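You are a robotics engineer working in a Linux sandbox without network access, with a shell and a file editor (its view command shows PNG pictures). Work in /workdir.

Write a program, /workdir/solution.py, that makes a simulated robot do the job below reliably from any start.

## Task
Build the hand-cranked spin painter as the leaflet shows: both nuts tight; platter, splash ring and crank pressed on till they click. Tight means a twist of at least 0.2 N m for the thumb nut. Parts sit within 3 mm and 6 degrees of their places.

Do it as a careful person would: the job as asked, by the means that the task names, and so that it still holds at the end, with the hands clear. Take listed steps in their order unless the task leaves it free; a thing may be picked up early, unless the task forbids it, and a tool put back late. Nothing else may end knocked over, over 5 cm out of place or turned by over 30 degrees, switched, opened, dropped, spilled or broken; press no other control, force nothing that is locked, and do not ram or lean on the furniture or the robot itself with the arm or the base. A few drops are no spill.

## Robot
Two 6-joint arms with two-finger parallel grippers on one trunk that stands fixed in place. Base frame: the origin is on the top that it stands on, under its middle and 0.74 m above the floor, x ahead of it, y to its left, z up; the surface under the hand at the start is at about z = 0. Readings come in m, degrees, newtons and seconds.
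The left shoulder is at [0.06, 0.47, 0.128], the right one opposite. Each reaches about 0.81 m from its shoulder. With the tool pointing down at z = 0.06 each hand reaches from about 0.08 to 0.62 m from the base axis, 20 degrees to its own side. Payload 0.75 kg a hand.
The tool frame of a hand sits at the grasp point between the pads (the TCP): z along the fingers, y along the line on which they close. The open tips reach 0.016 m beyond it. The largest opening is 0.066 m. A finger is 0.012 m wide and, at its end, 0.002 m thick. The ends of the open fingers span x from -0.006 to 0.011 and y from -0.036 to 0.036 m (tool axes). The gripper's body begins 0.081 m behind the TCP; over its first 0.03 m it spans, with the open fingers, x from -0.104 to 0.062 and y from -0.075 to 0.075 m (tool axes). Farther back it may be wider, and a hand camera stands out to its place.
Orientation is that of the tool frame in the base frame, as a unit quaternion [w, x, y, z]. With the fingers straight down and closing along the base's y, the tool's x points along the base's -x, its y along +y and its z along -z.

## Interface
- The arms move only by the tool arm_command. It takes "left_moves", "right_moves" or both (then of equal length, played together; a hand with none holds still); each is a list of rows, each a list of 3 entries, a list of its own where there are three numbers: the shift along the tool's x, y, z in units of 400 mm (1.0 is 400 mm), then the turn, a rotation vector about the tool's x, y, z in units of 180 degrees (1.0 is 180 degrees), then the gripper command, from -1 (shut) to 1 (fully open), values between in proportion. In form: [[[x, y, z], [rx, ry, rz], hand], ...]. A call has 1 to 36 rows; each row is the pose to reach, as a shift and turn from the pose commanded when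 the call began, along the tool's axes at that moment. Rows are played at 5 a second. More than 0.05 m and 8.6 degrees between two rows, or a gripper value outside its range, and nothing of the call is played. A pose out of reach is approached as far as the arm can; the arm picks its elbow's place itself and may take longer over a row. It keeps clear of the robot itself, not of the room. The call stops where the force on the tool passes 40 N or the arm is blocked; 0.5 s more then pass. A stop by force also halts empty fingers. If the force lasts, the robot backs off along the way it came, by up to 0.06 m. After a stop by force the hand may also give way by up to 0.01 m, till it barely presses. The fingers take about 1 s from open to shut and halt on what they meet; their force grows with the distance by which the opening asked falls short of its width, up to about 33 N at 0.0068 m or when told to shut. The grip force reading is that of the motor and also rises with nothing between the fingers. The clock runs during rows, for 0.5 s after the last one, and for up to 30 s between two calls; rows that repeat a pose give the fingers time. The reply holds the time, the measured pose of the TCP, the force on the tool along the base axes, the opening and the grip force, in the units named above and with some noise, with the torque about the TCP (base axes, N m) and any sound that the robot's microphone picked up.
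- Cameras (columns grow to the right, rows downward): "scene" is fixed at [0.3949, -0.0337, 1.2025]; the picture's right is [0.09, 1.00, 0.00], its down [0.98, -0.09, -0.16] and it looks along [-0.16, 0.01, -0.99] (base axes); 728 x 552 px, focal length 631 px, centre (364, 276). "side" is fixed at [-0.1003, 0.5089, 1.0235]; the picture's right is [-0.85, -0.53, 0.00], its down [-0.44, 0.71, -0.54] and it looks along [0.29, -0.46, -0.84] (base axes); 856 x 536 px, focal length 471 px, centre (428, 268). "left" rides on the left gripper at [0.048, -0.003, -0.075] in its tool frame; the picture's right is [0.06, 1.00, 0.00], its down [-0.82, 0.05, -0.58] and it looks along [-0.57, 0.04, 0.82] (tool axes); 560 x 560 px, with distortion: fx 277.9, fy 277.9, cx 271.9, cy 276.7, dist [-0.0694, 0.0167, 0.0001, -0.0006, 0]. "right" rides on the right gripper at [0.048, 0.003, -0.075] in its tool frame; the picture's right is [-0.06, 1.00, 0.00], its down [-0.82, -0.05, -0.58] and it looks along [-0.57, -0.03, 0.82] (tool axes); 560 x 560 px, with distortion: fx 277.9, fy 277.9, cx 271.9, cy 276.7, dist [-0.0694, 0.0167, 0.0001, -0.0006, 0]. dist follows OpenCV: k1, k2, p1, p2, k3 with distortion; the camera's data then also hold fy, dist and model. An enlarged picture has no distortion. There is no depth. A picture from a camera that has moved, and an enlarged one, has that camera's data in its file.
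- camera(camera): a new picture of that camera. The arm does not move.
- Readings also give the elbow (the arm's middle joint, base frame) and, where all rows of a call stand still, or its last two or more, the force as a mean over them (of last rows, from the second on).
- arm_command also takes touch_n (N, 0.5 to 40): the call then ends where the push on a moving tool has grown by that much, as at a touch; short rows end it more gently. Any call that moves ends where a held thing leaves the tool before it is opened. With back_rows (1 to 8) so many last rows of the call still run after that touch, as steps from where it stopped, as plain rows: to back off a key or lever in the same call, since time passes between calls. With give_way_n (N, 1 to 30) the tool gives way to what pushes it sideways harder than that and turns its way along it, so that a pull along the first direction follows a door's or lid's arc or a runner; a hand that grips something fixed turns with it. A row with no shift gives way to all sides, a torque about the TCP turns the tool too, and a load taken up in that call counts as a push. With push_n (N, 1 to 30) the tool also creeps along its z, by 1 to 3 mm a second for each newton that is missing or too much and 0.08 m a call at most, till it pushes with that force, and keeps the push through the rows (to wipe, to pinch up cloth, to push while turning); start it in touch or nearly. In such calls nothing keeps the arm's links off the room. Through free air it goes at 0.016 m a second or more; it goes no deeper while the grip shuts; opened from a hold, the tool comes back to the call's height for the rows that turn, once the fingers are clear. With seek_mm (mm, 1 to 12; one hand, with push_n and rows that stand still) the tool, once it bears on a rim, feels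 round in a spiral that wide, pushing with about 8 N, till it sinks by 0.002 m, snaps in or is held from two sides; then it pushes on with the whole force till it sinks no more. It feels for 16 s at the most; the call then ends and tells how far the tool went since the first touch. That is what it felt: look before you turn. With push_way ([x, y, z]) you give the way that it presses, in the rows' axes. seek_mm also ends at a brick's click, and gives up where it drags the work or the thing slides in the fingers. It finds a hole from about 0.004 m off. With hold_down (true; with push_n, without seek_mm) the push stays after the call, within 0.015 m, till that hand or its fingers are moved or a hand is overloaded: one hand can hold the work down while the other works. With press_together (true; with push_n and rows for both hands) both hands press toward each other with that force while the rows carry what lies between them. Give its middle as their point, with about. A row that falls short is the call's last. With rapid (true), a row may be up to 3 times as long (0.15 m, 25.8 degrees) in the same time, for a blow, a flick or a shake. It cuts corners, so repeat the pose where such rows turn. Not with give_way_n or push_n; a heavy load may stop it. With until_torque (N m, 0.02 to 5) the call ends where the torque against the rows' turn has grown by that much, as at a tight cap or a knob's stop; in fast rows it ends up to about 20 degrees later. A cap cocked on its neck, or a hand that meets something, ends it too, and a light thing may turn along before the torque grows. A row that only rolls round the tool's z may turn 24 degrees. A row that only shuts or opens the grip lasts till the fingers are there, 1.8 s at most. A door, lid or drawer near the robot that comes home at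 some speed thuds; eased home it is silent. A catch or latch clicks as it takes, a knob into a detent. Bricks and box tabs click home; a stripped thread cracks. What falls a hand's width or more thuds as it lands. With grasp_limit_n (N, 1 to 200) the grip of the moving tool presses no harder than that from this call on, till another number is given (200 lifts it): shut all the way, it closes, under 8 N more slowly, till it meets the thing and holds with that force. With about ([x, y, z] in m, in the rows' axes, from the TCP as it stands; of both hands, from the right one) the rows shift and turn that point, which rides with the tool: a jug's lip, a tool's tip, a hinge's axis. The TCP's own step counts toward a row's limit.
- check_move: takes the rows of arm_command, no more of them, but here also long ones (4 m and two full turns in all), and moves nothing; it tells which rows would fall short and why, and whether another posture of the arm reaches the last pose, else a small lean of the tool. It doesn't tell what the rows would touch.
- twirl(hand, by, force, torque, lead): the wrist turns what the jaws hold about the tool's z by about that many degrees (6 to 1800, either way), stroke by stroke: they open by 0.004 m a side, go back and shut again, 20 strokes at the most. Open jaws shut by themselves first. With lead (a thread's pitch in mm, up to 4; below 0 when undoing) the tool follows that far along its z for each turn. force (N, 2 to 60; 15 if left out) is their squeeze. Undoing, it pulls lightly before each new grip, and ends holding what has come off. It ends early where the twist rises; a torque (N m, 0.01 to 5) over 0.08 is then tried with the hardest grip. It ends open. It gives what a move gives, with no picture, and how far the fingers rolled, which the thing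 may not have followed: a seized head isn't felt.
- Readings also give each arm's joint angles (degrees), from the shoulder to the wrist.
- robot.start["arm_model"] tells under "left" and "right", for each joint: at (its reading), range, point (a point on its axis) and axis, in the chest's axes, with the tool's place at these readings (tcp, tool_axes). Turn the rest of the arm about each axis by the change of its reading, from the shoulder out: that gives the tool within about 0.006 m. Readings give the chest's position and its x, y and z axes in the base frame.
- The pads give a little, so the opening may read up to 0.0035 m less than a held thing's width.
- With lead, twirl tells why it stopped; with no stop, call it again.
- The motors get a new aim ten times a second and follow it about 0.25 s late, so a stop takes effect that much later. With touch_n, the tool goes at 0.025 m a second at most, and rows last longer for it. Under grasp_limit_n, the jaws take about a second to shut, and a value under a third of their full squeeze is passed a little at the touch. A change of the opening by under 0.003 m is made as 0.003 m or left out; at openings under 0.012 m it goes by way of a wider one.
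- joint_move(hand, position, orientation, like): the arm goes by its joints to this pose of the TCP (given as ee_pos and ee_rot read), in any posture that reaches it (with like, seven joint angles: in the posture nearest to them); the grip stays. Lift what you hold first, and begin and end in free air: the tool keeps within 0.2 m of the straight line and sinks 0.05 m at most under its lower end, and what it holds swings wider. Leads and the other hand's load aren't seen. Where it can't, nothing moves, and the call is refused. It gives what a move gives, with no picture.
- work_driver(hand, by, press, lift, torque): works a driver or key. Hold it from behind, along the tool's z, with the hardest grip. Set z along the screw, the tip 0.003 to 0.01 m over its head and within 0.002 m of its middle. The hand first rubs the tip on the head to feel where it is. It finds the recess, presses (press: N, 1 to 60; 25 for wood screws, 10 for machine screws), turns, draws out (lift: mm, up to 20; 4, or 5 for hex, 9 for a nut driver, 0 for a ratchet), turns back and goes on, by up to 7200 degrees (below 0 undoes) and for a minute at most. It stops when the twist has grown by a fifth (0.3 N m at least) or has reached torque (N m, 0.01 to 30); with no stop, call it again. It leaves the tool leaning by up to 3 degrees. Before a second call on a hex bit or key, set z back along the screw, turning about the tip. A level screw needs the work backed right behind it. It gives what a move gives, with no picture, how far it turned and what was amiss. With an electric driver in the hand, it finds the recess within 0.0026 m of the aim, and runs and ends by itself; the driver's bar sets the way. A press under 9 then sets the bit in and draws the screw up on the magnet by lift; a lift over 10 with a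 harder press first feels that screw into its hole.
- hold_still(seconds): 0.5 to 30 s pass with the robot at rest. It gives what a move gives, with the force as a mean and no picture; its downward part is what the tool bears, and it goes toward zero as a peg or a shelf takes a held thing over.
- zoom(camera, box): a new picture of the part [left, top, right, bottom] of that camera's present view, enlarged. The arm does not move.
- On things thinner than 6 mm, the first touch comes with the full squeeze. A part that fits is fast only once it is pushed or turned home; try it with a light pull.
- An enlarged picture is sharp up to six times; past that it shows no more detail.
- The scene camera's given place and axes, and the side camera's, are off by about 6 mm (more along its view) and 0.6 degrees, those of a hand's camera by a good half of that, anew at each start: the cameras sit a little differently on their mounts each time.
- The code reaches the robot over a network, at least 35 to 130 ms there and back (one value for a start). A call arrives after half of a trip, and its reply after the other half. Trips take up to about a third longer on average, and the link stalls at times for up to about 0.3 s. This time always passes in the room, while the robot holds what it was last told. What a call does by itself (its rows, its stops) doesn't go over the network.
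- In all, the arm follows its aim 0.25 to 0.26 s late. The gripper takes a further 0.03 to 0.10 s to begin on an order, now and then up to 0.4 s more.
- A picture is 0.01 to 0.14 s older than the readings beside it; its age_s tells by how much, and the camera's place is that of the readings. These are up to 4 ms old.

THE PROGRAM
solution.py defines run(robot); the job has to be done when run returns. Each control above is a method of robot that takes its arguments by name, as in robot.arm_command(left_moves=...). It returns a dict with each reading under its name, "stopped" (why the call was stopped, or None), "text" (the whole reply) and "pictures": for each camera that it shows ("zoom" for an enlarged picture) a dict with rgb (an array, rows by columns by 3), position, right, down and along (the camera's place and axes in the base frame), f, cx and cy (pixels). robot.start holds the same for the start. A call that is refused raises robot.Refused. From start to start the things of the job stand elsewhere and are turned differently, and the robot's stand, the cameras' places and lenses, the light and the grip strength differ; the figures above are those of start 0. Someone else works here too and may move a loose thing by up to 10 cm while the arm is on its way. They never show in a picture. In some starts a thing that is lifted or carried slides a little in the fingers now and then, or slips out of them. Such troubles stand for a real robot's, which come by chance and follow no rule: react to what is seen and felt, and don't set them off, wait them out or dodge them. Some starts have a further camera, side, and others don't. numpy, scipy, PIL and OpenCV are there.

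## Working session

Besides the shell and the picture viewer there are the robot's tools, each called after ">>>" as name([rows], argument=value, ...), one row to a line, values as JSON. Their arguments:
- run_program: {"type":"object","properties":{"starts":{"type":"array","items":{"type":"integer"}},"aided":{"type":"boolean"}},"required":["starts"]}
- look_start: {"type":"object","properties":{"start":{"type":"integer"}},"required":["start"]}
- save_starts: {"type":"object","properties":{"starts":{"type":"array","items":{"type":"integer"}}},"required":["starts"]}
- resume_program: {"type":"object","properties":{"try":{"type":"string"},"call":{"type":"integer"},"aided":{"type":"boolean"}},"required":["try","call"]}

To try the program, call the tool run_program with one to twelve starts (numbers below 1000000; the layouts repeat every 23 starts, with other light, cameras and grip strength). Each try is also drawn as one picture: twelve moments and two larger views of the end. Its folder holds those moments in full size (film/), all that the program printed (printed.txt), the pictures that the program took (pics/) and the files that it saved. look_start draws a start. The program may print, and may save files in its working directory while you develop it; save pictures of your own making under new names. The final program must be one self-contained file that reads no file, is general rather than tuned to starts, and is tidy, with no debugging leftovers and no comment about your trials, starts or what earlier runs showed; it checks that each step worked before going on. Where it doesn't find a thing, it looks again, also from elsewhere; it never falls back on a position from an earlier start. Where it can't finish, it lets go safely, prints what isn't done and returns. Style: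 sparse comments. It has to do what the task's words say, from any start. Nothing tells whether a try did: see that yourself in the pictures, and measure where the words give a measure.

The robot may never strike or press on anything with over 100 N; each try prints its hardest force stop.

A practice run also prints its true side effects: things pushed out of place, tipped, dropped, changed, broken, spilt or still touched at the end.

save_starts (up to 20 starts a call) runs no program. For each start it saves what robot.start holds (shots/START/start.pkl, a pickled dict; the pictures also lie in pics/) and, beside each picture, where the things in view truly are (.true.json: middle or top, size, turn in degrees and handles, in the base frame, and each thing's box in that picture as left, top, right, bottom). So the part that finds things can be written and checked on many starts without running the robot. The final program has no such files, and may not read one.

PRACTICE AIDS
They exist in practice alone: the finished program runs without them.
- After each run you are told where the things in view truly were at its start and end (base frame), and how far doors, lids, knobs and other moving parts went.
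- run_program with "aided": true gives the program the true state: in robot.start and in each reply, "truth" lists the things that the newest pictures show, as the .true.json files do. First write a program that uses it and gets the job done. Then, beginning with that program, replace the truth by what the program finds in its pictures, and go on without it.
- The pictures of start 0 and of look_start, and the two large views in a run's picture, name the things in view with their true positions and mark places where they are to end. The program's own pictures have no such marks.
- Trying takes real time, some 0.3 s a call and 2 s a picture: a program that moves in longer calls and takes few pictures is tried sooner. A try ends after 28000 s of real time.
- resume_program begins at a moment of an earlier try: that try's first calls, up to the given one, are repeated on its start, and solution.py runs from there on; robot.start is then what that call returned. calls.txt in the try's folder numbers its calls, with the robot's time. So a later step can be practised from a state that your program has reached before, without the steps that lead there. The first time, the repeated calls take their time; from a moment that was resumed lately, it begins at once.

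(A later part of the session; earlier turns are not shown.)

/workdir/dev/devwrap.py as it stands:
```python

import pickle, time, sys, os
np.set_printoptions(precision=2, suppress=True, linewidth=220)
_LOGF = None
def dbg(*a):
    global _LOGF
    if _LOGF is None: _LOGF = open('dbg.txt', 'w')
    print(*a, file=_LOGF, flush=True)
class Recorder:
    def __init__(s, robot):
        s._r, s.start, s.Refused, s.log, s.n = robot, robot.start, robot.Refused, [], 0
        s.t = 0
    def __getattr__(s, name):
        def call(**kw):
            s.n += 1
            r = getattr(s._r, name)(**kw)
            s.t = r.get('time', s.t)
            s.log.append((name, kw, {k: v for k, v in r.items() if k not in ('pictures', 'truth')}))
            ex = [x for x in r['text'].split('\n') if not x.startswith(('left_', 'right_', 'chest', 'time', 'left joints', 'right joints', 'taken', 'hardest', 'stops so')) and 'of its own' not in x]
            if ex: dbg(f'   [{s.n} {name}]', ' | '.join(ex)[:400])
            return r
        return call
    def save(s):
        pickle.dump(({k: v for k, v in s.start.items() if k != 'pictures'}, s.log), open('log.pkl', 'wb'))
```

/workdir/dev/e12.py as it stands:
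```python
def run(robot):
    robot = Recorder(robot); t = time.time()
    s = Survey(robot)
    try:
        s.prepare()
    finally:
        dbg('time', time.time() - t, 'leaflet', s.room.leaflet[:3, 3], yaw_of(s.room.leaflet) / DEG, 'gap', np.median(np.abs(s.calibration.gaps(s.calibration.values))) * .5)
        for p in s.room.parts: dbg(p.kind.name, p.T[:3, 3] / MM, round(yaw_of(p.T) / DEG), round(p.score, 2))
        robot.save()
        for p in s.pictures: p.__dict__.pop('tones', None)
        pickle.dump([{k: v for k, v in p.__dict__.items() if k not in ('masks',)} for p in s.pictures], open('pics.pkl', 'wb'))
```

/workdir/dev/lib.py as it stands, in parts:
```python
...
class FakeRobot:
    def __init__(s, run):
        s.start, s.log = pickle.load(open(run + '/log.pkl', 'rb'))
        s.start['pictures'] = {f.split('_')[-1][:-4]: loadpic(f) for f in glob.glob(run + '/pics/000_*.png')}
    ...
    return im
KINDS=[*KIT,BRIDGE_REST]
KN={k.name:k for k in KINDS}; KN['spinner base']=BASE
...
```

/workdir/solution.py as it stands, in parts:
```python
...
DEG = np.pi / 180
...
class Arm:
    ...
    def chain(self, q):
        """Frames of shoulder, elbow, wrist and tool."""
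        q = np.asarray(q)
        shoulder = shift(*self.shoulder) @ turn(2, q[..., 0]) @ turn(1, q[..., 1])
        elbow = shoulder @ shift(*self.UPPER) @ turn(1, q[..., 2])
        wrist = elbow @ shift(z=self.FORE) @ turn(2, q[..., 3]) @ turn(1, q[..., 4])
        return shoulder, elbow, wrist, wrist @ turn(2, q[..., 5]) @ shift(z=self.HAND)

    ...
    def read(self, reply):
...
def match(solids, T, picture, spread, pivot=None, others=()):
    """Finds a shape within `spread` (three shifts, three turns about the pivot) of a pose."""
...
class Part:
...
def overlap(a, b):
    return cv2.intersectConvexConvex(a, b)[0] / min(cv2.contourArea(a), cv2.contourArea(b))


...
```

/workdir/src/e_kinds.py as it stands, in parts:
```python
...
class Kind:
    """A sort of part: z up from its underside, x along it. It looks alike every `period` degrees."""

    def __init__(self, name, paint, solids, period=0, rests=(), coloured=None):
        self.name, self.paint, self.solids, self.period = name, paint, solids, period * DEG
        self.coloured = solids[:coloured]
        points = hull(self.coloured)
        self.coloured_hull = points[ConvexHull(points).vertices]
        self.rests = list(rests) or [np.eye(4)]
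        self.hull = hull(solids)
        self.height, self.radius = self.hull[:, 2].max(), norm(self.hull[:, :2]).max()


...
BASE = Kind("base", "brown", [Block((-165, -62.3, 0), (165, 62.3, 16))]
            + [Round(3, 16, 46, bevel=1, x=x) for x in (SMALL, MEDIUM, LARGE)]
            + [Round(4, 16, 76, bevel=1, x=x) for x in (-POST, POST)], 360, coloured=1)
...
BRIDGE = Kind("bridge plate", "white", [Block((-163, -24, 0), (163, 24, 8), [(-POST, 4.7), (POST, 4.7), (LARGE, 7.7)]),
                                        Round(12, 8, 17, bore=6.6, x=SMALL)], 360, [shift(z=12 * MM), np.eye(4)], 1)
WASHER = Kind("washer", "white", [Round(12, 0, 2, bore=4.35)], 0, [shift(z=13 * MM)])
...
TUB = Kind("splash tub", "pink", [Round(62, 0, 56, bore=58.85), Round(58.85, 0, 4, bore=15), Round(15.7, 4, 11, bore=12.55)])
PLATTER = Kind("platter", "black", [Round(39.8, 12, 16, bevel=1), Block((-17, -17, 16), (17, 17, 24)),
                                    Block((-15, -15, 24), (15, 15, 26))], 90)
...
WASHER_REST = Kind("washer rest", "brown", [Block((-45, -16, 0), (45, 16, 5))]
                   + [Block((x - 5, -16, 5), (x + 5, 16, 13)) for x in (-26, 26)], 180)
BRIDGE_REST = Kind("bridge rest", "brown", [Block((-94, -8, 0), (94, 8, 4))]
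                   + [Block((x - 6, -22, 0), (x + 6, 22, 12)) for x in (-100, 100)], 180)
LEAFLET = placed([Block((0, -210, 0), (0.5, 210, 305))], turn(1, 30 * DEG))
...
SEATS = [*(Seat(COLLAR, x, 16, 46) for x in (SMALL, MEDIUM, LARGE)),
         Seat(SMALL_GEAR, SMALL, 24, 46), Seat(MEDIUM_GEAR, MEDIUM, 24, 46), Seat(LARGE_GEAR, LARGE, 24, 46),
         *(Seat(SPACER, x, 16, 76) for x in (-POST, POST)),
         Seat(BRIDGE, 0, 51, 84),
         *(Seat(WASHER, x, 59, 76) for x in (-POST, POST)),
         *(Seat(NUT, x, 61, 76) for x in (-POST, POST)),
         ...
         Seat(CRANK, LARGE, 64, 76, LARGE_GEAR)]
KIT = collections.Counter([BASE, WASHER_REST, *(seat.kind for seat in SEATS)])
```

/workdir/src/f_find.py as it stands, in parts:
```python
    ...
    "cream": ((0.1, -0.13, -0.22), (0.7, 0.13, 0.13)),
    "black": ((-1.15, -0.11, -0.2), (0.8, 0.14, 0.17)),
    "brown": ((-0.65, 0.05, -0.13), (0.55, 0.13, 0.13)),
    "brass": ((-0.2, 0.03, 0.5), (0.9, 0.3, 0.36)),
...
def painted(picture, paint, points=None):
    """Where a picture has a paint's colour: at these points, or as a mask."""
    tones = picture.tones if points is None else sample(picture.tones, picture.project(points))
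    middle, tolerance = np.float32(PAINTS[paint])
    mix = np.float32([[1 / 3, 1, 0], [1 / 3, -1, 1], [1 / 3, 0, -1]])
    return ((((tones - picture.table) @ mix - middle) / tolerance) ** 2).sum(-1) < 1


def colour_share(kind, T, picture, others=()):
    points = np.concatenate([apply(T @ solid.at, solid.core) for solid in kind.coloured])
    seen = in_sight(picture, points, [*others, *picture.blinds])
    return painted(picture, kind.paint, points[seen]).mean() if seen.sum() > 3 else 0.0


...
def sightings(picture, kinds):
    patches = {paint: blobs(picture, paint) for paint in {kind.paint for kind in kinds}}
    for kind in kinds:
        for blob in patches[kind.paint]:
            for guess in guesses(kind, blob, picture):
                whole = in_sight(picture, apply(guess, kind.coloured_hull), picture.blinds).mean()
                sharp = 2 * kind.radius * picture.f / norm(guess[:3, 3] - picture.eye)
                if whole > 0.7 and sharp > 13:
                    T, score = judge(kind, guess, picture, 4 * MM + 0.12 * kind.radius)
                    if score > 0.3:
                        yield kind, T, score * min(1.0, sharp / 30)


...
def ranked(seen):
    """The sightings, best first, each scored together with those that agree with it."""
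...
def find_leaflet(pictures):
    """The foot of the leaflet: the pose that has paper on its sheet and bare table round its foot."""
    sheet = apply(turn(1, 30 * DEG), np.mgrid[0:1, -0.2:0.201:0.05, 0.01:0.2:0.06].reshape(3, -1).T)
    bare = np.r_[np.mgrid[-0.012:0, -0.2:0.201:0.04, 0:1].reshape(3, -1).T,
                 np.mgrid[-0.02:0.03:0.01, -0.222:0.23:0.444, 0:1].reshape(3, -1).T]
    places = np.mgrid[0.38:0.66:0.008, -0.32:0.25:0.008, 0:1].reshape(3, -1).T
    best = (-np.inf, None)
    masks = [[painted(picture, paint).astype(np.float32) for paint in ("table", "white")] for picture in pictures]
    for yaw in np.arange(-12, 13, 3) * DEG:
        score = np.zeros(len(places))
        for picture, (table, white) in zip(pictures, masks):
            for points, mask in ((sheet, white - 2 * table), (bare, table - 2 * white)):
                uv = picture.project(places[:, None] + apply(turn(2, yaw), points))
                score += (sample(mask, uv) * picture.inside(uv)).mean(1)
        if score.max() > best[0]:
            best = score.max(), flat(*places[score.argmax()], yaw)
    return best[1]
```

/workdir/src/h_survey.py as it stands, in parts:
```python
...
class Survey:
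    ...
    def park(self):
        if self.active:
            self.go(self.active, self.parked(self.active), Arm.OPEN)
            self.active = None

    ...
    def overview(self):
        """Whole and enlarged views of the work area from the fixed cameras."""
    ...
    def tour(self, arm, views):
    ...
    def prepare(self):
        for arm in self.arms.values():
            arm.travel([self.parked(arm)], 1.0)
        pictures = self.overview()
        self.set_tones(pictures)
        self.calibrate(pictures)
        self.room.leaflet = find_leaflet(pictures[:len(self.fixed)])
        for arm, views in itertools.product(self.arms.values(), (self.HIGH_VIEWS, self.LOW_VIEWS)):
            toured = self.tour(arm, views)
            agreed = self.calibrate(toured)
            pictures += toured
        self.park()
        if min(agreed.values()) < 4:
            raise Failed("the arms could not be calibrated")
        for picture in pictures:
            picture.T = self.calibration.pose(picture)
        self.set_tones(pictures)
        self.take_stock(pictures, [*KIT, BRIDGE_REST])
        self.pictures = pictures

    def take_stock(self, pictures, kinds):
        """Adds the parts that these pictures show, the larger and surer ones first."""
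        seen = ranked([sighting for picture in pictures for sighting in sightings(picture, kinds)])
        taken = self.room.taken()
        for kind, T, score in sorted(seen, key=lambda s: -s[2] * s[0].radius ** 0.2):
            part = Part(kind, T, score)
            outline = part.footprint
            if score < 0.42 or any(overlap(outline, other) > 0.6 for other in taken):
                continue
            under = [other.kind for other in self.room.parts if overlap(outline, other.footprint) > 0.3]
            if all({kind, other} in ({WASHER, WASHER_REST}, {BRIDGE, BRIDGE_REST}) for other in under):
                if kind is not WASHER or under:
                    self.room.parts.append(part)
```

View /workdir/v/a.png

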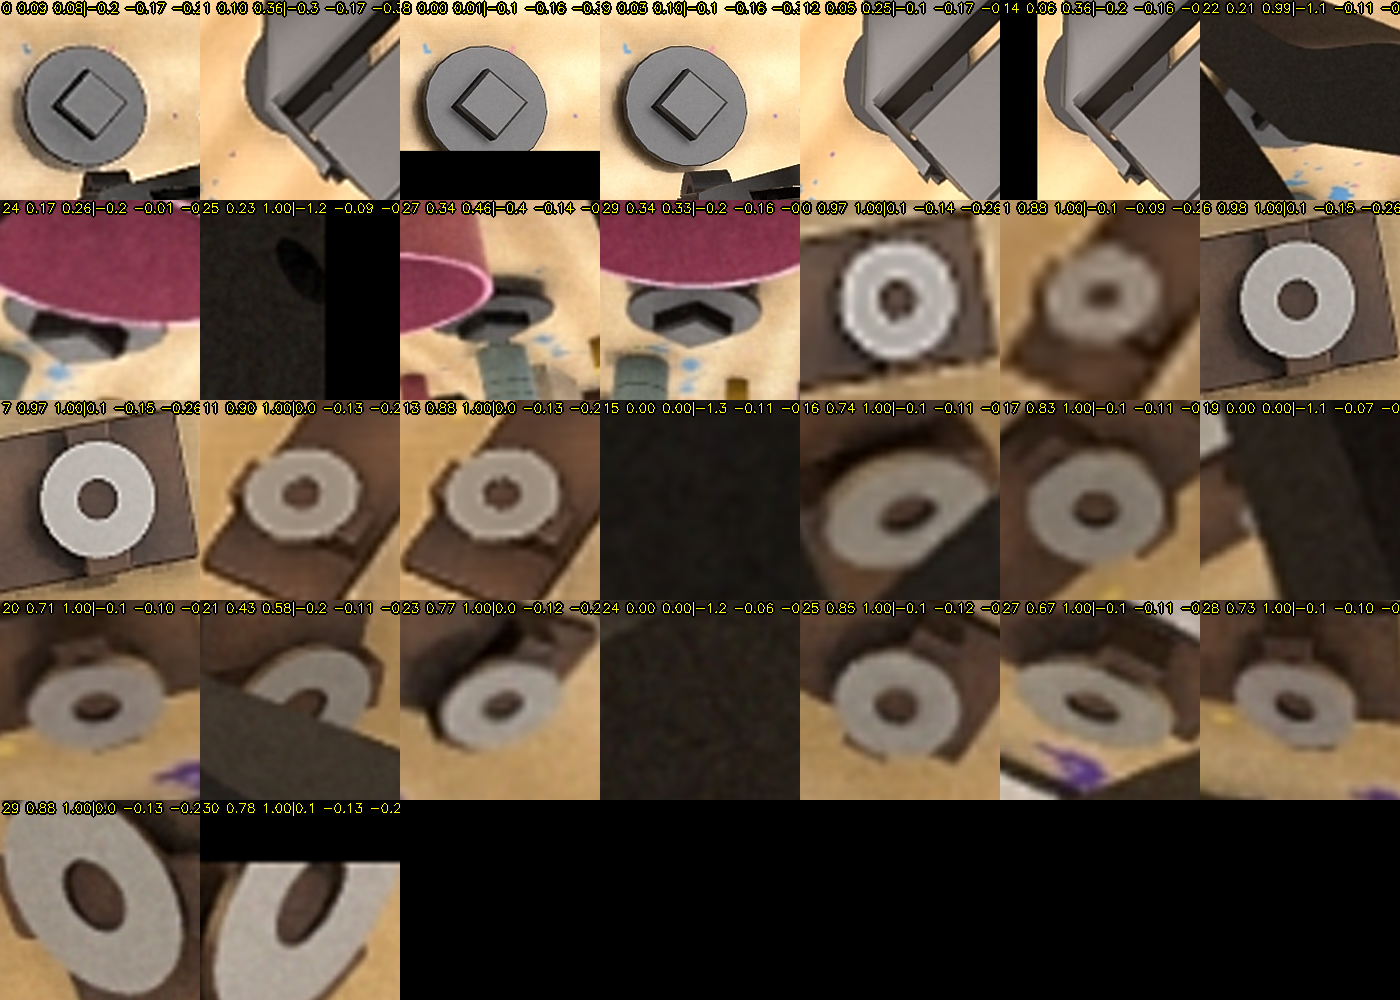

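```bash
cd /workdir; python3 - <<'E'
s=open('src/f_find.py').read()
s=s.replace('''    "black": ((-1.15, -0.11, -0.2), (0.8, 0.14, 0.17)),
''','''    "black": ((-1.1, -0.11, -0.2), (0.85, 0.14, 0.17)),
    "sheen": ((-0.6, -0.14, -0.25), (1.1, 0.14, 0.18)),
''')
s=s.replace("    return painted(picture, kind.paint, points[seen]).mean() if seen.sum() > 3 else 0.0","    return max(painted(picture, paint, points[seen]).mean() for paint in kind.paints) if seen.sum() > 3 else 0.0")
s=s.replace("{kind.paint for kind in kinds}","{paint for kind in kinds for paint in kind.paints}")
s=s.replace("for blob in patches[kind.paint]:","for blob in itertools.chain(*map(patches.get, kind.paints)):")
s=s.replace('''    return best[1]''','''    foot = best[1]
    for picture in pictures[:1]:
        foot = match(LEAFLET, foot, picture, [0.02, 0.05, 0, 0, 0, 4 * DEG])[0]
    return foot''')
open('src/f_find.py','w').write(s)
s=open('src/e_kinds.py').read()
s=s.replace("def __init__(self, name, paint, solids","def __init__(self, name, paints, solids").replace("self.name, self.paint, self.solids, self.period = name, paint, solids","self.name, self.paints, self.solids, self.period = name, paints.split(), solids")
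s=s.replace('Kind("platter", "black",','Kind("platter", "black sheen",')
open('src/e_kinds.py','w').write(s)
s=open('src/h_survey.py').read()
a=s.index("        self.take_stock(pictures, [*KIT")
s=s[:a]+'''        self.take_stock(pictures, [*KIT, BRIDGE_REST])
        self.pictures = pictures
        self.search(KIT)

    def take_stock(self, pictures, kinds):
        """Adds the parts that these pictures show; where two claim one spot, the larger and surer one stays."""
        seen = [Part(*s) for s in ranked([s for picture in pictures for s in sightings(picture, kinds)]) if s[2] > 0.42]
        claims = sorted(self.room.parts + seen, key=lambda part: (not part.fitted, -part.score * part.kind.radius ** 0.2))
        rests = [part.footprint for part in claims if part.kind is WASHER_REST]
        taken, kept = self.room.taken(), []
        for part in claims:
            outline = part.footprint
            if not part.fitted:
                if any(overlap(outline, other) > 0.6 for other in taken) or any(
                        {part.kind, other.kind} not in STACKS and overlap(outline, theirs) > 0.3 for other, theirs in kept):
                    continue
                if part.kind is WASHER and part.T[2, 3] > 0.01 and not any(overlap(outline, rest) > 0.5 for rest in rests):
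                    continue
            kept.append((part, outline))
        self.room.parts = [part for part, _ in kept]

    def outlooks(self):
        """Pictures of the table from ever more places."""
        self.park()
        yield self.overview()
        for arm in self.arms.values():
            yield self.tour(arm, [(0.3, 0.16, 0.24, 0, 0, 0)]) + self.overview()
        for arm, bearing in itertools.product(self.arms.values(), range(-25, 120, 35)):
            ahead = np.array([np.cos(bearing * DEG), -np.sin(bearing * DEG)])
            yield self.tour(arm, [(*(abs(arm.shoulder[:2]) + out * ahead), 0.2, bearing, pitch, 0)
                                  for out, pitch in ((0.28, -35), (0.44, -10))])

    def search(self, wanted):
        """Looks until so many parts of each kind are known with some certainty."""
        def missing():
            return [kind for kind, count in wanted.items()
                    if sum(part.kind is kind and part.score > 0.75 for part in self.room.parts) < count]

        outlooks = self.outlooks()
        while missing() and (pictures := next(outlooks, None)) is not None:
            self.pictures += pictures; dbg('search', [k.name for k in missing()])
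            self.take_stock(pictures, missing())
'''
open('src/h_survey.py','w').write(s)
s=open('src/e_kinds.py').read()
s=s.replace("KIT = collections.Counter([BASE, WASHER_REST, *(seat.kind for seat in SEATS)])","KIT = collections.Counter([BASE, *(seat.kind for seat in SEATS)])\nSTACKS = [{WASHER, WASHER_REST}, {BRIDGE, BRIDGE_REST}]")
open('src/e_kinds.py','w').write(s)
s=open('src/h_survey.py').read()
s=s.replace("[*KIT, BRIDGE_REST]","[*KIT, WASHER_REST, BRIDGE_REST]").replace("self.take_stock(pictures, missing())","self.take_stock(pictures, [*missing(), WASHER_REST])")
open('src/h_survey.py','w').write(s)
s=open('dev/lib.py').read()
s=s.replace("KINDS=[*KIT,BRIDGE_REST]","KINDS=[*KIT,WASHER_REST,BRIDGE_REST]\ndbg=print")
open('dev/lib.py','w').write(s)
E
cat src/*.py dev/devwrap.py dev/e12.py > solution.py
```

```text
(no output)
```

>>> run_program(starts=[1,2,4,5,7,10])

```text
start 1: the program ran to its end; ended at 111 s after 69 calls; force stops 0; side effects: none; picture: runs/017_start1/film.png
truly, at the start (base frame, m): spinner base middle [0.304, 0.041, 0.038], turned -91.0 degrees; axle collar middle [0.163, -0.239, 0.004], turned 23.0 degrees; axle collar middle [0.256, -0.245, 0.004], turned -104.0 degrees; axle collar middle [0.105, -0.321, 0.004], turned 96.0 degrees; large gear middle [0.373, -0.226, 0.026], turned -90.0 degrees; medium gear middle [0.446, -0.415, 0.013], turned 97.0 degrees; small gear middle [0.221, -0.163, 0.03], turned 21.0 degrees; bridge plate middle [0.411, 0.012, 0.02], turned -89.0 degrees; long spacer middle [0.126, -0.062, 0.018], turned 134.0 degrees; washer middle [0.492, 0.01, 0.014], turned -86.0 degrees; long spacer middle [0.28, -0.475, 0.018], turned 134.0 degrees; washer middle [0.496, -0.041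, 0.014], turned -86.0 degrees; splash tub middle [0.272, 0.311, 0.028], turned -90.0 degrees; small blank canvas middle [0.142, 0.104, 0.009], turned 60.0 degrees; thumb nut middle [0.48, 0.084, 0.007], turned -100.0 degrees; thumb nut middle [0.162, 0.036, 0.007], turned -52.0 degrees
truly, at the end (base frame, m): spinner base middle [0.304, 0.041, 0.038], turned -91.0 degrees; axle collar middle [0.163, -0.239, 0.004], turned 23.0 degrees; axle collar middle [0.256, -0.245, 0.004], turned -104.0 degrees; axle collar middle [0.105, -0.321, 0.004], turned 96.0 degrees; large gear middle [0.373, -0.226, 0.026], turned -90.0 degrees; medium gear middle [0.446, -0.415, 0.013], turned 97.0 degrees; small gear middle [0.221, -0.163, 0.03], turned 21.0 degrees; bridge plate middle [0.411, 0.012, 0.02], turned -89.0 degrees; long spacer middle [0.126, -0.062, 0.018], turned 134.0 degrees; washer middle [0.492, 0.01, 0.014], turned -86.0 degrees; long spacer middle [0.28, -0.475, 0.018], turned 134.0 degrees; washer middle [0.496, -0.041, 0.014], turned -86.0 degrees; splash tub middle [0.272, 0.311, 0.028], turned -90.0 degrees; small blank canvas middle [0.142, 0.104, 0.009], turned 60.0 degrees; thumb nut middle [0.48, 0.084, 0.007], turned -100.0 degrees; thumb nut middle [0.162, 0.036, 0.007], turned -52.0 degrees

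start 2: the program ran to its end; ended at 188 s after 156 calls; force stops 0; side effects: none; picture: runs/017_start2/film.png
truly, at the start (base frame, m): spinner base middle [0.297, 0.025, 0.038], turned -89.0 degrees; axle collar middle [0.209, -0.299, 0.004], turned 65.0 degrees; axle collar middle [0.235, -0.372, 0.004], turned -33.0 degrees; axle collar middle [0.51, -0.325, 0.004], turned -143.0 degrees; large gear middle [0.393, -0.219, 0.026], turned -90.0 degrees; medium gear middle [0.341, -0.34, 0.013], turned -40.0 degrees; small gear middle [0.412, -0.427, 0.03], turned -13.0 degrees; bridge plate middle [0.143, -0.071, 0.009], turned 87.0 degrees; long spacer middle [0.52, -0.242, 0.018], turned 147.0 degrees; washer middle [0.479, -0.052, 0.014], turned -103.0 degrees; long spacer middle [0.307, -0.221, 0.018], turned 155.0 degrees; washer middle [0.467, -0.103, 0.014], turned -103.0 degrees; splash tub middle [0.077, 0.198, 0.028], turned 11.0 degrees; small blank canvas middle [0.533, 0.376, 0.009], turned 131.0 degrees; thumb nut middle [0.215, 0.276, 0.007], turned -123.0 degrees; thumb nut middle [0.477, 0.051, 0.007], turned 28.0 degrees
truly, at the end (base frame, m): spinner base middle [0.297, 0.025, 0.038], turned -89.0 degrees; axle collar middle [0.209, -0.299, 0.004], turned 65.0 degrees; axle collar middle [0.235, -0.372, 0.004], turned -33.0 degrees; axle collar middle [0.51, -0.325, 0.004], turned -143.0 degrees; large gear middle [0.393, -0.219, 0.026], turned -90.0 degrees; medium gear middle [0.341, -0.34, 0.013], turned -40.0 degrees; small gear middle [0.412, -0.427, 0.03], turned -13.0 degrees; bridge plate middle [0.143, -0.071, 0.009], turned 87.0 degrees; long spacer middle [0.52, -0.242, 0.018], turned 147.0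 degrees; washer middle [0.479, -0.052, 0.014], turned -103.0 degrees; long spacer middle [0.307, -0.221, 0.018], turned 155.0 degrees; washer middle [0.467, -0.103, 0.014], turned -103.0 degrees; splash tub middle [0.077, 0.198, 0.028], turned 11.0 degrees; small blank canvas middle [0.533, 0.376, 0.009], turned 131.0 degrees; thumb nut middle [0.215, 0.276, 0.007], turned -123.0 degrees; thumb nut middle [0.477, 0.051, 0.007], turned 28.0 degrees

start 4: the program ran to its end; ended at 108 s after 69 calls; force stops 0; side effects: none; picture: runs/017_start4/film.png
truly, at the start (base frame, m): spinner base middle [0.274, 0.019, 0.038], turned -88.0 degrees; axle collar middle [0.198, -0.331, 0.004], turned -39.0 degrees; axle collar middle [0.176, -0.177, 0.004], turned -29.0 degrees; axle collar middle [0.133, -0.172, 0.004], turned 82.0 degrees; large gear middle [0.306, -0.239, 0.026], turned -79.0 degrees; medium gear middle [0.35, -0.475, 0.013], turned -99.0 degrees; small gear middle [0.103, -0.002, 0.03], turned -9.0 degrees; bridge plate middle [0.418, 0.014, 0.02], turned -89.0 degrees; long spacer middle [0.66, -0.281, 0.018], turned 45.0 degrees; washer middle [0.489, -0.027, 0.014], turned -97.0 degrees; long spacer middle [0.093, -0.119, 0.018], turned -71.0 degrees; washer middle [0.483, -0.079, 0.014], turned -97.0 degrees; splash tub middle [0.288, 0.306, 0.028], turned -83.0 degrees; small blank canvas middle [0.459, 0.42, 0.009], turned -21.0 degrees; thumb nut middle [0.549, 0.271, 0.007], turned 31.0 degrees; thumb nut middle [0.128, 0.058, 0.007], turned -80.0 degrees
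truly, at the end (base frame, m): spinner base middle [0.274, 0.019, 0.038], turned -88.0 degrees; axle collar middle [0.198, -0.331, 0.004], turned -39.0 degrees; axle collar middle [0.176, -0.177, 0.004], turned -29.0 degrees; axle collar middle [0.133, -0.172, 0.004], turned 82.0 degrees; large gear middle [0.306, -0.239, 0.026], turned -79.0 degrees; medium gear middle [0.35, -0.475, 0.013], turned -99.0 degrees; small gear middle [0.103, -0.002, 0.03], turned -9.0 degrees; bridge plate middle [0.418, 0.014, 0.02], turned -89.0 degrees; long spacer middle [0.66, -0.281, 0.018], turned 45.0 degrees; washer middle [0.489, -0.027, 0.014], turned -97.0 degrees; long spacer middle [0.093, -0.119, 0.018], turned -71.0 degrees; washer middle [0.483, -0.079, 0.014], turned -97.0 degrees; splash tub middle [0.288, 0.306, 0.028], turned -83.0 degrees; small blank canvas middle [0.459, 0.42, 0.009], turned -21.0 degrees; thumb nut middle [0.549, 0.271, 0.007], turned 31.0 degrees; thumb nut middle [0.128, 0.058, 0.007], turned -80.0 degrees

start 5: the program ran to its end; ended at 138 s after 118 calls; force stops 0; side effects: none; picture: runs/017_start5/film.png
truly, at the start (base frame, m): spinner base middle [0.297, -0.089, 0.038], turned -89.0 degrees; axle collar middle [0.496, -0.288, 0.004], turned 1.0 degrees; axle collar middle [0.37, -0.518, 0.004], turned 38.0 degrees; axle collar middle [0.294, -0.48, 0.004], turned 55.0 degrees; large gear middle [0.573, -0.395, 0.026], turned 167.0 degrees; medium gear middle [0.433, -0.36, 0.013], turned 2.0 degrees; small gear middle [0.222, -0.383, 0.03], turned -179.0 degrees; bridge plate middle [0.425, -0.079, 0.02], turned -90.0 degrees; long spacer middle [0.315, -0.303, 0.018], turned -36.0 degrees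; washer middle [0.494, -0.172, 0.014], turned -86.0 degrees; long spacer middle [0.169, -0.004, 0.018], turned 155.0 degrees; washer middle [0.498, -0.224, 0.014], turned -86.0 degrees; splash tub middle [0.274, 0.212, 0.028], turned -77.0 degrees; small blank canvas middle [0.06, 0.097, 0.009], turned 172.0 degrees; thumb nut middle [0.487, -0.013, 0.007], turned 151.0 degrees; thumb nut middle [0.384, 0.141, 0.007], turned 98.0 degrees
truly, at the end (base frame, m): spinner base middle [0.297, -0.089, 0.038], turned -89.0 degrees; axle collar middle [0.496, -0.288, 0.004], turned 1.0 degrees; axle collar middle [0.37, -0.518, 0.004], turned 38.0 degrees; axle collar middle [0.294, -0.48, 0.004], turned 55.0 degrees; large gear middle [0.573, -0.395, 0.026], turned 167.0 degrees; medium gear middle [0.433, -0.36, 0.013], turned 2.0 degrees; small gear middle [0.222, -0.383, 0.03], turned -179.0 degrees; bridge plate middle [0.425, -0.079, 0.02], turned -90.0 degrees; long spacer middle [0.315, -0.303, 0.018], turned -36.0 degrees; washer middle [0.494, -0.172, 0.014], turned -86.0 degrees; long spacer middle [0.169, -0.004, 0.018], turned 155.0 degrees; washer middle [0.498, -0.224, 0.014], turned -86.0 degrees; splash tub middle [0.274, 0.212, 0.028], turned -77.0 degrees; small blank canvas middle [0.06, 0.097, 0.009], turned 172.0 degrees; thumb nut middle [0.487, -0.013, 0.007], turned 151.0 degrees; thumb nut middle [0.384, 0.141, 0.007], turned 98.0 degrees

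start 7: the program ran to its end; ended at 106 s after 69 calls; force stops 0; side effects: none; picture: runs/017_start7/film.png
truly, at the start (base frame, m): spinner base middle [0.263, -0.184, 0.038], turned -85.0 degrees; axle collar middle [0.232, -0.571, 0.004], turned 21.0 degrees; axle collar middle [0.277, -0.449, 0.004], turned 79.0 degrees; axle collar middle [0.333, -0.544, 0.004], turned -92.0 degrees; large gear middle [0.435, -0.447, 0.026], turned 144.0 degrees; medium gear middle [0.573, -0.44, 0.013], turned -52.0 degrees; small gear middle [0.326, -0.615, 0.03], turned -58.0 degrees; bridge plate middle [0.421, -0.174, 0.02], turned -92.0 degrees; long spacer middle [0.22, -0.489, 0.018], turned 67.0 degrees; washer middle [0.487, -0.266, 0.014], turned -91.0 degrees; long spacer middle [0.154, -0.264, 0.018], turned 117.0 degrees; washer middle [0.486, -0.318, 0.014], turned -91.0 degrees; splash tub middle [0.223, 0.09, 0.028], turned 176.0 degrees; small blank canvas middle [0.155, 0.341, 0.009], turned 76.0 degrees; thumb nut middle [0.481, -0.145, 0.007], turned 90.0 degrees; thumb nut middle [0.483, -0.196, 0.007], turned -16.0 degrees
truly, at the end (base frame, m): spinner base middle [0.263, -0.184, 0.038], turned -85.0 degrees; axle collar middle [0.232, -0.571, 0.004], turned 21.0 degrees; axle collar middle [0.277, -0.449, 0.004], turned 79.0 degrees; axle collar middle [0.333, -0.544, 0.004], turned -92.0 degrees; large gear middle [0.435, -0.447, 0.026], turned 144.0 degrees; medium gear middle [0.573, -0.44, 0.013], turned -52.0 degrees; small gear middle [0.326, -0.615, 0.03], turned -58.0 degrees; bridge plate middle [0.421, -0.174, 0.02], turned -92.0 degrees; long spacer middle [0.22, -0.489, 0.018], turned 67.0 degrees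; washer middle [0.487, -0.266, 0.014], turned -91.0 degrees; long spacer middle [0.154, -0.264, 0.018], turned 117.0 degrees; washer middle [0.486, -0.318, 0.014], turned -91.0 degrees; splash tub middle [0.223, 0.09, 0.028], turned 176.0 degrees; small blank canvas middle [0.155, 0.341, 0.009], turned 76.0 degrees; thumb nut middle [0.481, -0.145, 0.007], turned 90.0 degrees; thumb nut middle [0.483, -0.196, 0.007], turned -16.0 degrees

start 10: the program ran to its end; ended at 105 s after 69 calls; force stops 0; side effects: none; picture: runs/017_start10/film.png
truly, at the start (base frame, m): spinner base middle [0.189, 0.01, 0.038], turned -92.0 degrees; axle collar middle [0.358, 0.042, 0.004], turned 95.0 degrees; axle collar middle [-0.01, -0.311, 0.004], turned -70.0 degrees; axle collar middle [0.202, -0.273, 0.004], turned -163.0 degrees; large gear middle [0.248, -0.419, 0.026], turned -8.0 degrees; medium gear middle [0.429, -0.328, 0.013], turned 41.0 degrees; small gear middle [0.38, -0.153, 0.03], turned 25.0 degrees; bridge plate middle [0.304, -0.007, 0.02], turned -91.0 degrees; long spacer middle [0.17, -0.22, 0.018], turned -68.0 degrees; washer middle [0.386, -0.042, 0.014], turned -88.0 degrees; long spacer middle [-0.061, -0.24, 0.018], turned 116.0 degrees; washer middle [0.388, -0.094, 0.014], turned -88.0 degrees; splash tub middle [0.187, 0.265, 0.028], turned -87.0 degrees; small blank canvas middle [0.275, 0.446, 0.009], turned -105.0 degrees; thumb nut middle [0.015, 0.074, 0.007], turned -95.0 degrees; thumb nut middle [0.383, 0.158, 0.007], turned -109.0 degrees
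truly, at the end (base frame, m): spinner base middle [0.189, 0.01, 0.038], turned -92.0 degrees; axle collar middle [0.358, 0.042, 0.004], turned 95.0 degrees; axle collar middle [-0.01, -0.311, 0.004], turned -70.0 degrees; axle collar middle [0.202, -0.273, 0.004], turned -163.0 degrees; large gear middle [0.248, -0.419, 0.026], turned -8.0 degrees; medium gear middle [0.429, -0.328, 0.013], turned 41.0 degrees; small gear middle [0.38, -0.153, 0.03], turned 25.0 degrees; bridge plate middle [0.304, -0.007, 0.02], turned -91.0 degrees; long spacer middle [0.17, -0.22, 0.018], turned -68.0 degrees; washer middle [0.386, -0.042, 0.014], turned -88.0 degrees; long spacer middle [-0.061, -0.24, 0.018], turned 116.0 degrees; washer middle [0.388, -0.094, 0.014], turned -88.0 degrees; splash tub middle [0.187, 0.265, 0.028], turned -87.0 degrees; small blank canvas middle [0.275, 0.446, 0.009], turned -105.0 degrees; thumb nut middle [0.015, 0.074, 0.007], turned -95.0 degrees; thumb nut middle [0.383, 0.158, 0.007], turned -109.0 degrees
```

```bash
cd /workdir && ls && ls src dev runs && wc -l src/*.py && cat src/a_core.py src/a_solids.py
```

```text
dev
pics
runs
shots
solution.py
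src
start0
v
dev:
an.py
ba.py
base0.py
c1.py
calrun.py
col.pkl
d1.py
d2.py
d3.py
devwrap.py
dims.py
e1.py
e10.py
e11.py
e12.py
e2.py
e3.py
e4.py
e5.py
e6.py
e7.py
e8.py
e9.py
f1.py
f2.py
fitk.py
kin0.py
l1.py
l2.py
l3.py
lib.py
mont.py
r1.py
stiff.py
t1.py
t2.py
t3.py
t4.py
t5.py
t6.py

runs:
002_start0
003_start0
004_start0
005_start0
005_start23
006_start0
006_start1
006_start2
006_start7
007_start1
007_start4
008_start0
009_start1
010_start1
010_start3
011_start1
012_start1
013_start1
014_start1
015_start1
016_start0
017_start1
017_start10
017_start2
017_start4
017_start5
017_start7

src:
a_core.py
a_solids.py
b_arm.py
c_calib.py
d_fit.py
e_kinds.py
f_find.py
g_room.py
h_survey.py
  154 src/a_core.py
  148 src/a_solids.py
  214 src/b_arm.py
   97 src/c_calib.py
   92 src/d_fit.py
  108 src/e_kinds.py
  139 src/f_find.py
  162 src/g_room.py
  163 src/h_survey.py
 1277 total
"""Builds the spin painter in the order of its leaflet.

The arms and cameras are first calibrated on the table's texture. Each part is
then found by fitting its shape to pictures, measured again in the hand, fitted,
and checked before the next one is fetched. Units: metres and radians.
"""
import collections
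import contextlib
import copy
import functools
import itertools

import cv2
import numpy as np
from scipy.spatial import ConvexHull
from scipy.spatial.transform import Rotation

MM = 1e-3
DEG = np.pi / 180
UP = np.array([0.0, 0.0, 1.0])


class Failed(Exception):
    """A step did not work."""


# ---------------------------------------------------------------- geometry

def shift(x=0.0, y=0.0, z=0.0):
    T = np.eye(4)
    T[:3, 3] = x, y, z
    return T


def turn(axis, angle):
    """Rotation about axis 0, 1 or 2; a stack of them for an array of angles."""
    T = np.zeros(np.shape(angle) + (4, 4))
    i, j = (axis + 1) % 3, (axis + 2) % 3
    T[..., 3, 3] = T[..., axis, axis] = 1
    T[..., i, i] = T[..., j, j] = np.cos(angle)
    T[..., j, i] = np.sin(angle)
    T[..., i, j] = -np.sin(angle)
    return T


def frame(R, p):
    T = np.eye(4)
    T[:3, :3], T[:3, 3] = R, p
    return T


def twist(v):
    return frame(cv2.Rodrigues(np.array(v[3:6], float))[0], v[:3])


def rotvec(T):
    return Rotation.from_matrix(T[:3, :3]).as_rotvec()


def inv(T):
    return frame(T[:3, :3].T, -T[:3, :3].T @ T[:3, 3])


def difference(goal, T):
    """Shift and turn from a pose to a goal, in the base's axes."""
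    return np.r_[goal[:3, 3] - T[:3, 3], rotvec(goal @ inv(T))]


def apply(T, points):
    return np.asarray(points) @ T[:3, :3].T + T[:3, 3]


def flat(x, y, z=0.0, yaw=0.0):
    return shift(x, y, z) @ turn(2, yaw)


def yaw_of(T):
    return np.arctan2(T[1, 0], T[0, 0])


def wrap(angle, period=2 * np.pi):
    return (angle + period / 2) % period - period / 2


def norm(v):
    return np.linalg.norm(v, axis=-1)


def unit(v):
    return v / np.maximum(norm(v), 1e-12)[..., None]


def tool_pose(p, yaw, pitch=0.0):
    """Fingers down, camera looking towards yaw, fingers leaning that way by pitch."""
    return flat(*p, yaw) @ turn(1, np.pi - pitch)


class Picture:
    """A picture with its lens and the camera's pose."""

    def __init__(self, data, source):
        self.source, self.rgb = source, data["rgb"]
        self.f, self.centre = data["f"], np.array([data["cx"], data["cy"]]) - 0.5
        self.dist = np.array(data.get("dist", np.zeros(5)), float)
        self.size = np.array(self.rgb.shape[1::-1])
        axes = np.array([data["right"], data["down"], data["along"]]).T
        self.given = frame(Rotation.from_matrix(axes).as_matrix(), data["position"])
        self.T, self.joints, self.table, self.masks = self.given, None, None, []

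    def tones(self):
        return cv2.GaussianBlur(np.log(self.rgb.astype(np.float32) + 20), (0, 0), 0.7)

    @property
    def blinds(self):
        """The robot's own pieces that stand in the view."""
        return placed(self.masks, self.T)

    @property
    def eye(self):
        return self.T[:3, 3]

    def project(self, points):
        Y = (points - self.eye) @ self.T[:3, :3]
        x, y = np.moveaxis(Y[..., :2] / np.maximum(Y[..., 2:], 1e-3), -1, 0)
        k1, k2, p1, p2 = self.dist[:4]
        r = np.minimum(x * x + y * y, 3)
        g = 1 + k1 * r + k2 * r * r
        return self.centre + self.f * np.stack([x * g + 2 * p1 * x * y + p2 * (r + 2 * x * x),
                                                y * g + 2 * p2 * x * y + p1 * (r + 2 * y * y)], -1)

    def rays(self, uv):
        """Directions, in the camera's frame, of these pixels."""
        n = (np.reshape(uv, (-1, 1, 2)) - self.centre) / self.f
        n = cv2.undistortPointsIter(n, np.eye(3), self.dist, None, None, (3, 20, 1e-9))
        return np.c_[n[:, 0], np.ones(len(n))]

    def ground(self, uv, z=0.0):
        return on_plane(self.T, self.rays(uv), z)

    def inside(self, uv, margin=3):
        return np.all((uv > margin) & (uv < self.size - 1 - margin), -1)


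def on_plane(T, rays, z=0.0):
    d = rays @ T[:3, :3].T
    return T[:3, 3] + d * ((z - T[2, 3]) / np.minimum(d[:, 2], -1e-3))[:, None]


def sample(image, uv):
    grid = np.reshape(uv, (len(uv), -1, 2)).astype(np.float32)
    out = cv2.remap(image, grid, None, cv2.INTER_LINEAR, borderMode=cv2.BORDER_REPLICATE)
    return out.reshape(np.shape(uv)[:-1] + image.shape[2:])



# ---------------------------------------------------------------- solids

def circle(radius, n=None):
    a = np.linspace(0, 2 * np.pi, (n or int(np.clip(3 * radius, 20, 96))) + 1)
    return radius * np.c_[np.cos(a), np.sin(a)]


def loop(outline, z):
    points = np.c_[outline, np.full(len(outline), z)]
    return np.stack([points[:-1], points[1:]], 1)


def line(a, b, n):
    points = np.linspace(a, b, n + 1)
    return np.stack([points[:-1], points[1:]], 1)


def teeth(count, tip):
    """Flanks of a gear's teeth, the first tooth along x."""
    widths = (1.2, 1.4, 1.2, 0.5) if count < 20 else (2.0, 1.75, 1.3, 0.6)
    flank = np.c_[tip - np.array([4.6, 3.2, 1.7, 0.1]), widths]
    tooth = np.concatenate([loop(flank, 0), loop(flank * (1, -1), 0), loop([[tip, -0.4], [tip, 0.4]], 0)])
    return np.concatenate([apply(turn(2, 2 * np.pi * k / count), tooth) for k in range(count)])


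class Solid:
    """A piece of a shape: its edges, what it hides and how far points are from it."""

    SKIN = 0.2 * MM
    at = np.eye(4)

    def moved(self, T):
        other = copy.copy(self)
        other.at = T @ self.at
        return other

    def edges(self, eye):
        return apply(self.at, self.own_edges(apply(inv(self.at), eye)))

    def own_edges(self, eye):
        return self.lines

    def hides(self, points, eye):
        back = inv(self.at)
        start = apply(back, points)
        return self.crosses(start, apply(back, eye) - start)

    def distance(self, points):
        return self.gap(apply(inv(self.at), points))


class Round(Solid):
    """A cylinder about z, in mm; it may be bored, bevelled at the top, or toothed."""

    def __init__(self, radius, low, high, bore=0.0, bevel=0.0, x=0.0, count=0):
        self.at, self.toothed = shift(x * MM), count > 0
        self.radius, self.low, self.high, self.bore, self.bevel = np.array([radius, low, high, bore, bevel]) * MM
        if count:
            lines = [teeth(count, radius) + (0, 0, high)]
        else:
            lines = [loop(circle(radius), z) for z in (low, high - bevel)]
        if bevel:
            lines.append(loop(circle(radius - bevel), high))
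        if bore:
            lines += [loop(circle(bore), z) for z in (low, high)]
        self.lines = np.concatenate(lines) * MM
        self.core = np.concatenate([loop(circle(bore + (radius - bore) * k, 12), low + (high - low) * h)[:, 0]
                                    for k, h in ((0.4, 0.9), (0.65, 0.5))]) * MM
        self.hull = np.concatenate([loop(circle(radius), z)[::2, 0] for z in
                                    np.linspace(low, high, 2 + int((high - low) / 12))]) * MM

    def own_edges(self, eye):
        away = norm(eye[:2])
        if self.toothed or away < 1.5 * self.radius:
            return self.lines
        n = 1 + int((self.high - self.low) / (1.5 * MM))
        sides = [self.radius * np.array([np.cos(a), np.sin(a)])
                 for a in np.arctan2(eye[1], eye[0]) + np.array([-1, 1]) * np.arccos(self.radius / away)]
        return np.concatenate([self.lines] + [line([*p, self.low], [*p, self.high - self.bevel], n) for p in sides])

    def crosses(self, start, way):
        ends = np.array([[self.low + self.SKIN], [self.high - self.bevel - self.SKIN]])
        t = np.sort(np.clip((ends - start[:, 2]) / (way[:, 2] + 1e-12), 0, 1), 0)
        p, d = start[:, :2], way[:, :2]
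        nearest = np.clip(-(p * d).sum(1) / ((d * d).sum(1) + 1e-12), t[0], t[1])
        r = norm(p + d * np.stack([nearest, t[0], t[1]])[..., None])
        outer = self.radius - (5.5 * MM if self.toothed else self.SKIN)
        return (t[1] > t[0]) & (r[0] < outer) & (r[1:].max(0) > self.bore + self.SKIN)

    def gap(self, points):
        r, z = norm(points[..., :2]), points[..., 2]
        across = np.maximum(r - self.radius, self.bore - r) if self.bore else r - self.radius
        along = np.maximum(self.low - z, z - self.high)
        return np.hypot(across.clip(0), along.clip(0)) + np.maximum(across, along).clip(max=0)


class Convex(Solid):
    """The hull of some corners, in mm."""

    def __init__(self, corners):
        self.hull = np.array(corners) * MM
        self.planes = np.unique(ConvexHull(self.hull).equations.round(7), axis=0)

    def crosses(self, start, way):
        slope = way @ self.planes[:, :3].T + 1e-12
        t = -(start @ self.planes[:, :3].T + self.planes[:, 3] + self.SKIN) / slope
        return np.where(slope < 0, t, 0).max(1).clip(0) < np.where(slope > 0, t, 1).min(1).clip(max=1)

    def gap(self, points):
        beyond = points @ self.planes[:, :3].T + self.planes[:, 3]
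        return beyond.max(-1)


class Block(Convex):
    """A box between two corners, in mm, with round holes (x, radius) along its middle."""

    def __init__(self, low, high, holes=()):
        corners = np.array(list(itertools.product(*zip(low, high))), float)
        super().__init__(corners)
        self.lines = np.concatenate(
            [line(a, b, int(np.clip(norm(a - b) / 2.5, 3, 40))) for a, b in itertools.combinations(corners, 2)
             if np.count_nonzero(a - b) == 1] +
            [loop(circle(r) + (x, 0), high[2]) for x, r in holes]) * MM
        shares = np.array(list(itertools.product(np.linspace(0.1, 0.9, 8), (0.2, 0.5, 0.8), [0.8])))
        self.core = (corners[0] + (corners[-1] - corners[0]) * shares) * MM
        self.hull = self.lines[::2, 0]


def box(low, high):
    return Convex(list(itertools.product(*zip(low, high))))


def placed(solids, T):
    return [solid.moved(T) for solid in solids]


def hull(solids):
    return np.concatenate([apply(solid.at, solid.hull) for solid in solids])


def in_sight(picture, points, solids):
    seen = picture.inside(picture.project(points)) & ((points - picture.eye) @ picture.T[:3, 2] > 0.02)
    for solid in solids:
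        if seen.any():
            seen[seen] = ~solid.hides(points[seen], picture.eye)
    return seen
```

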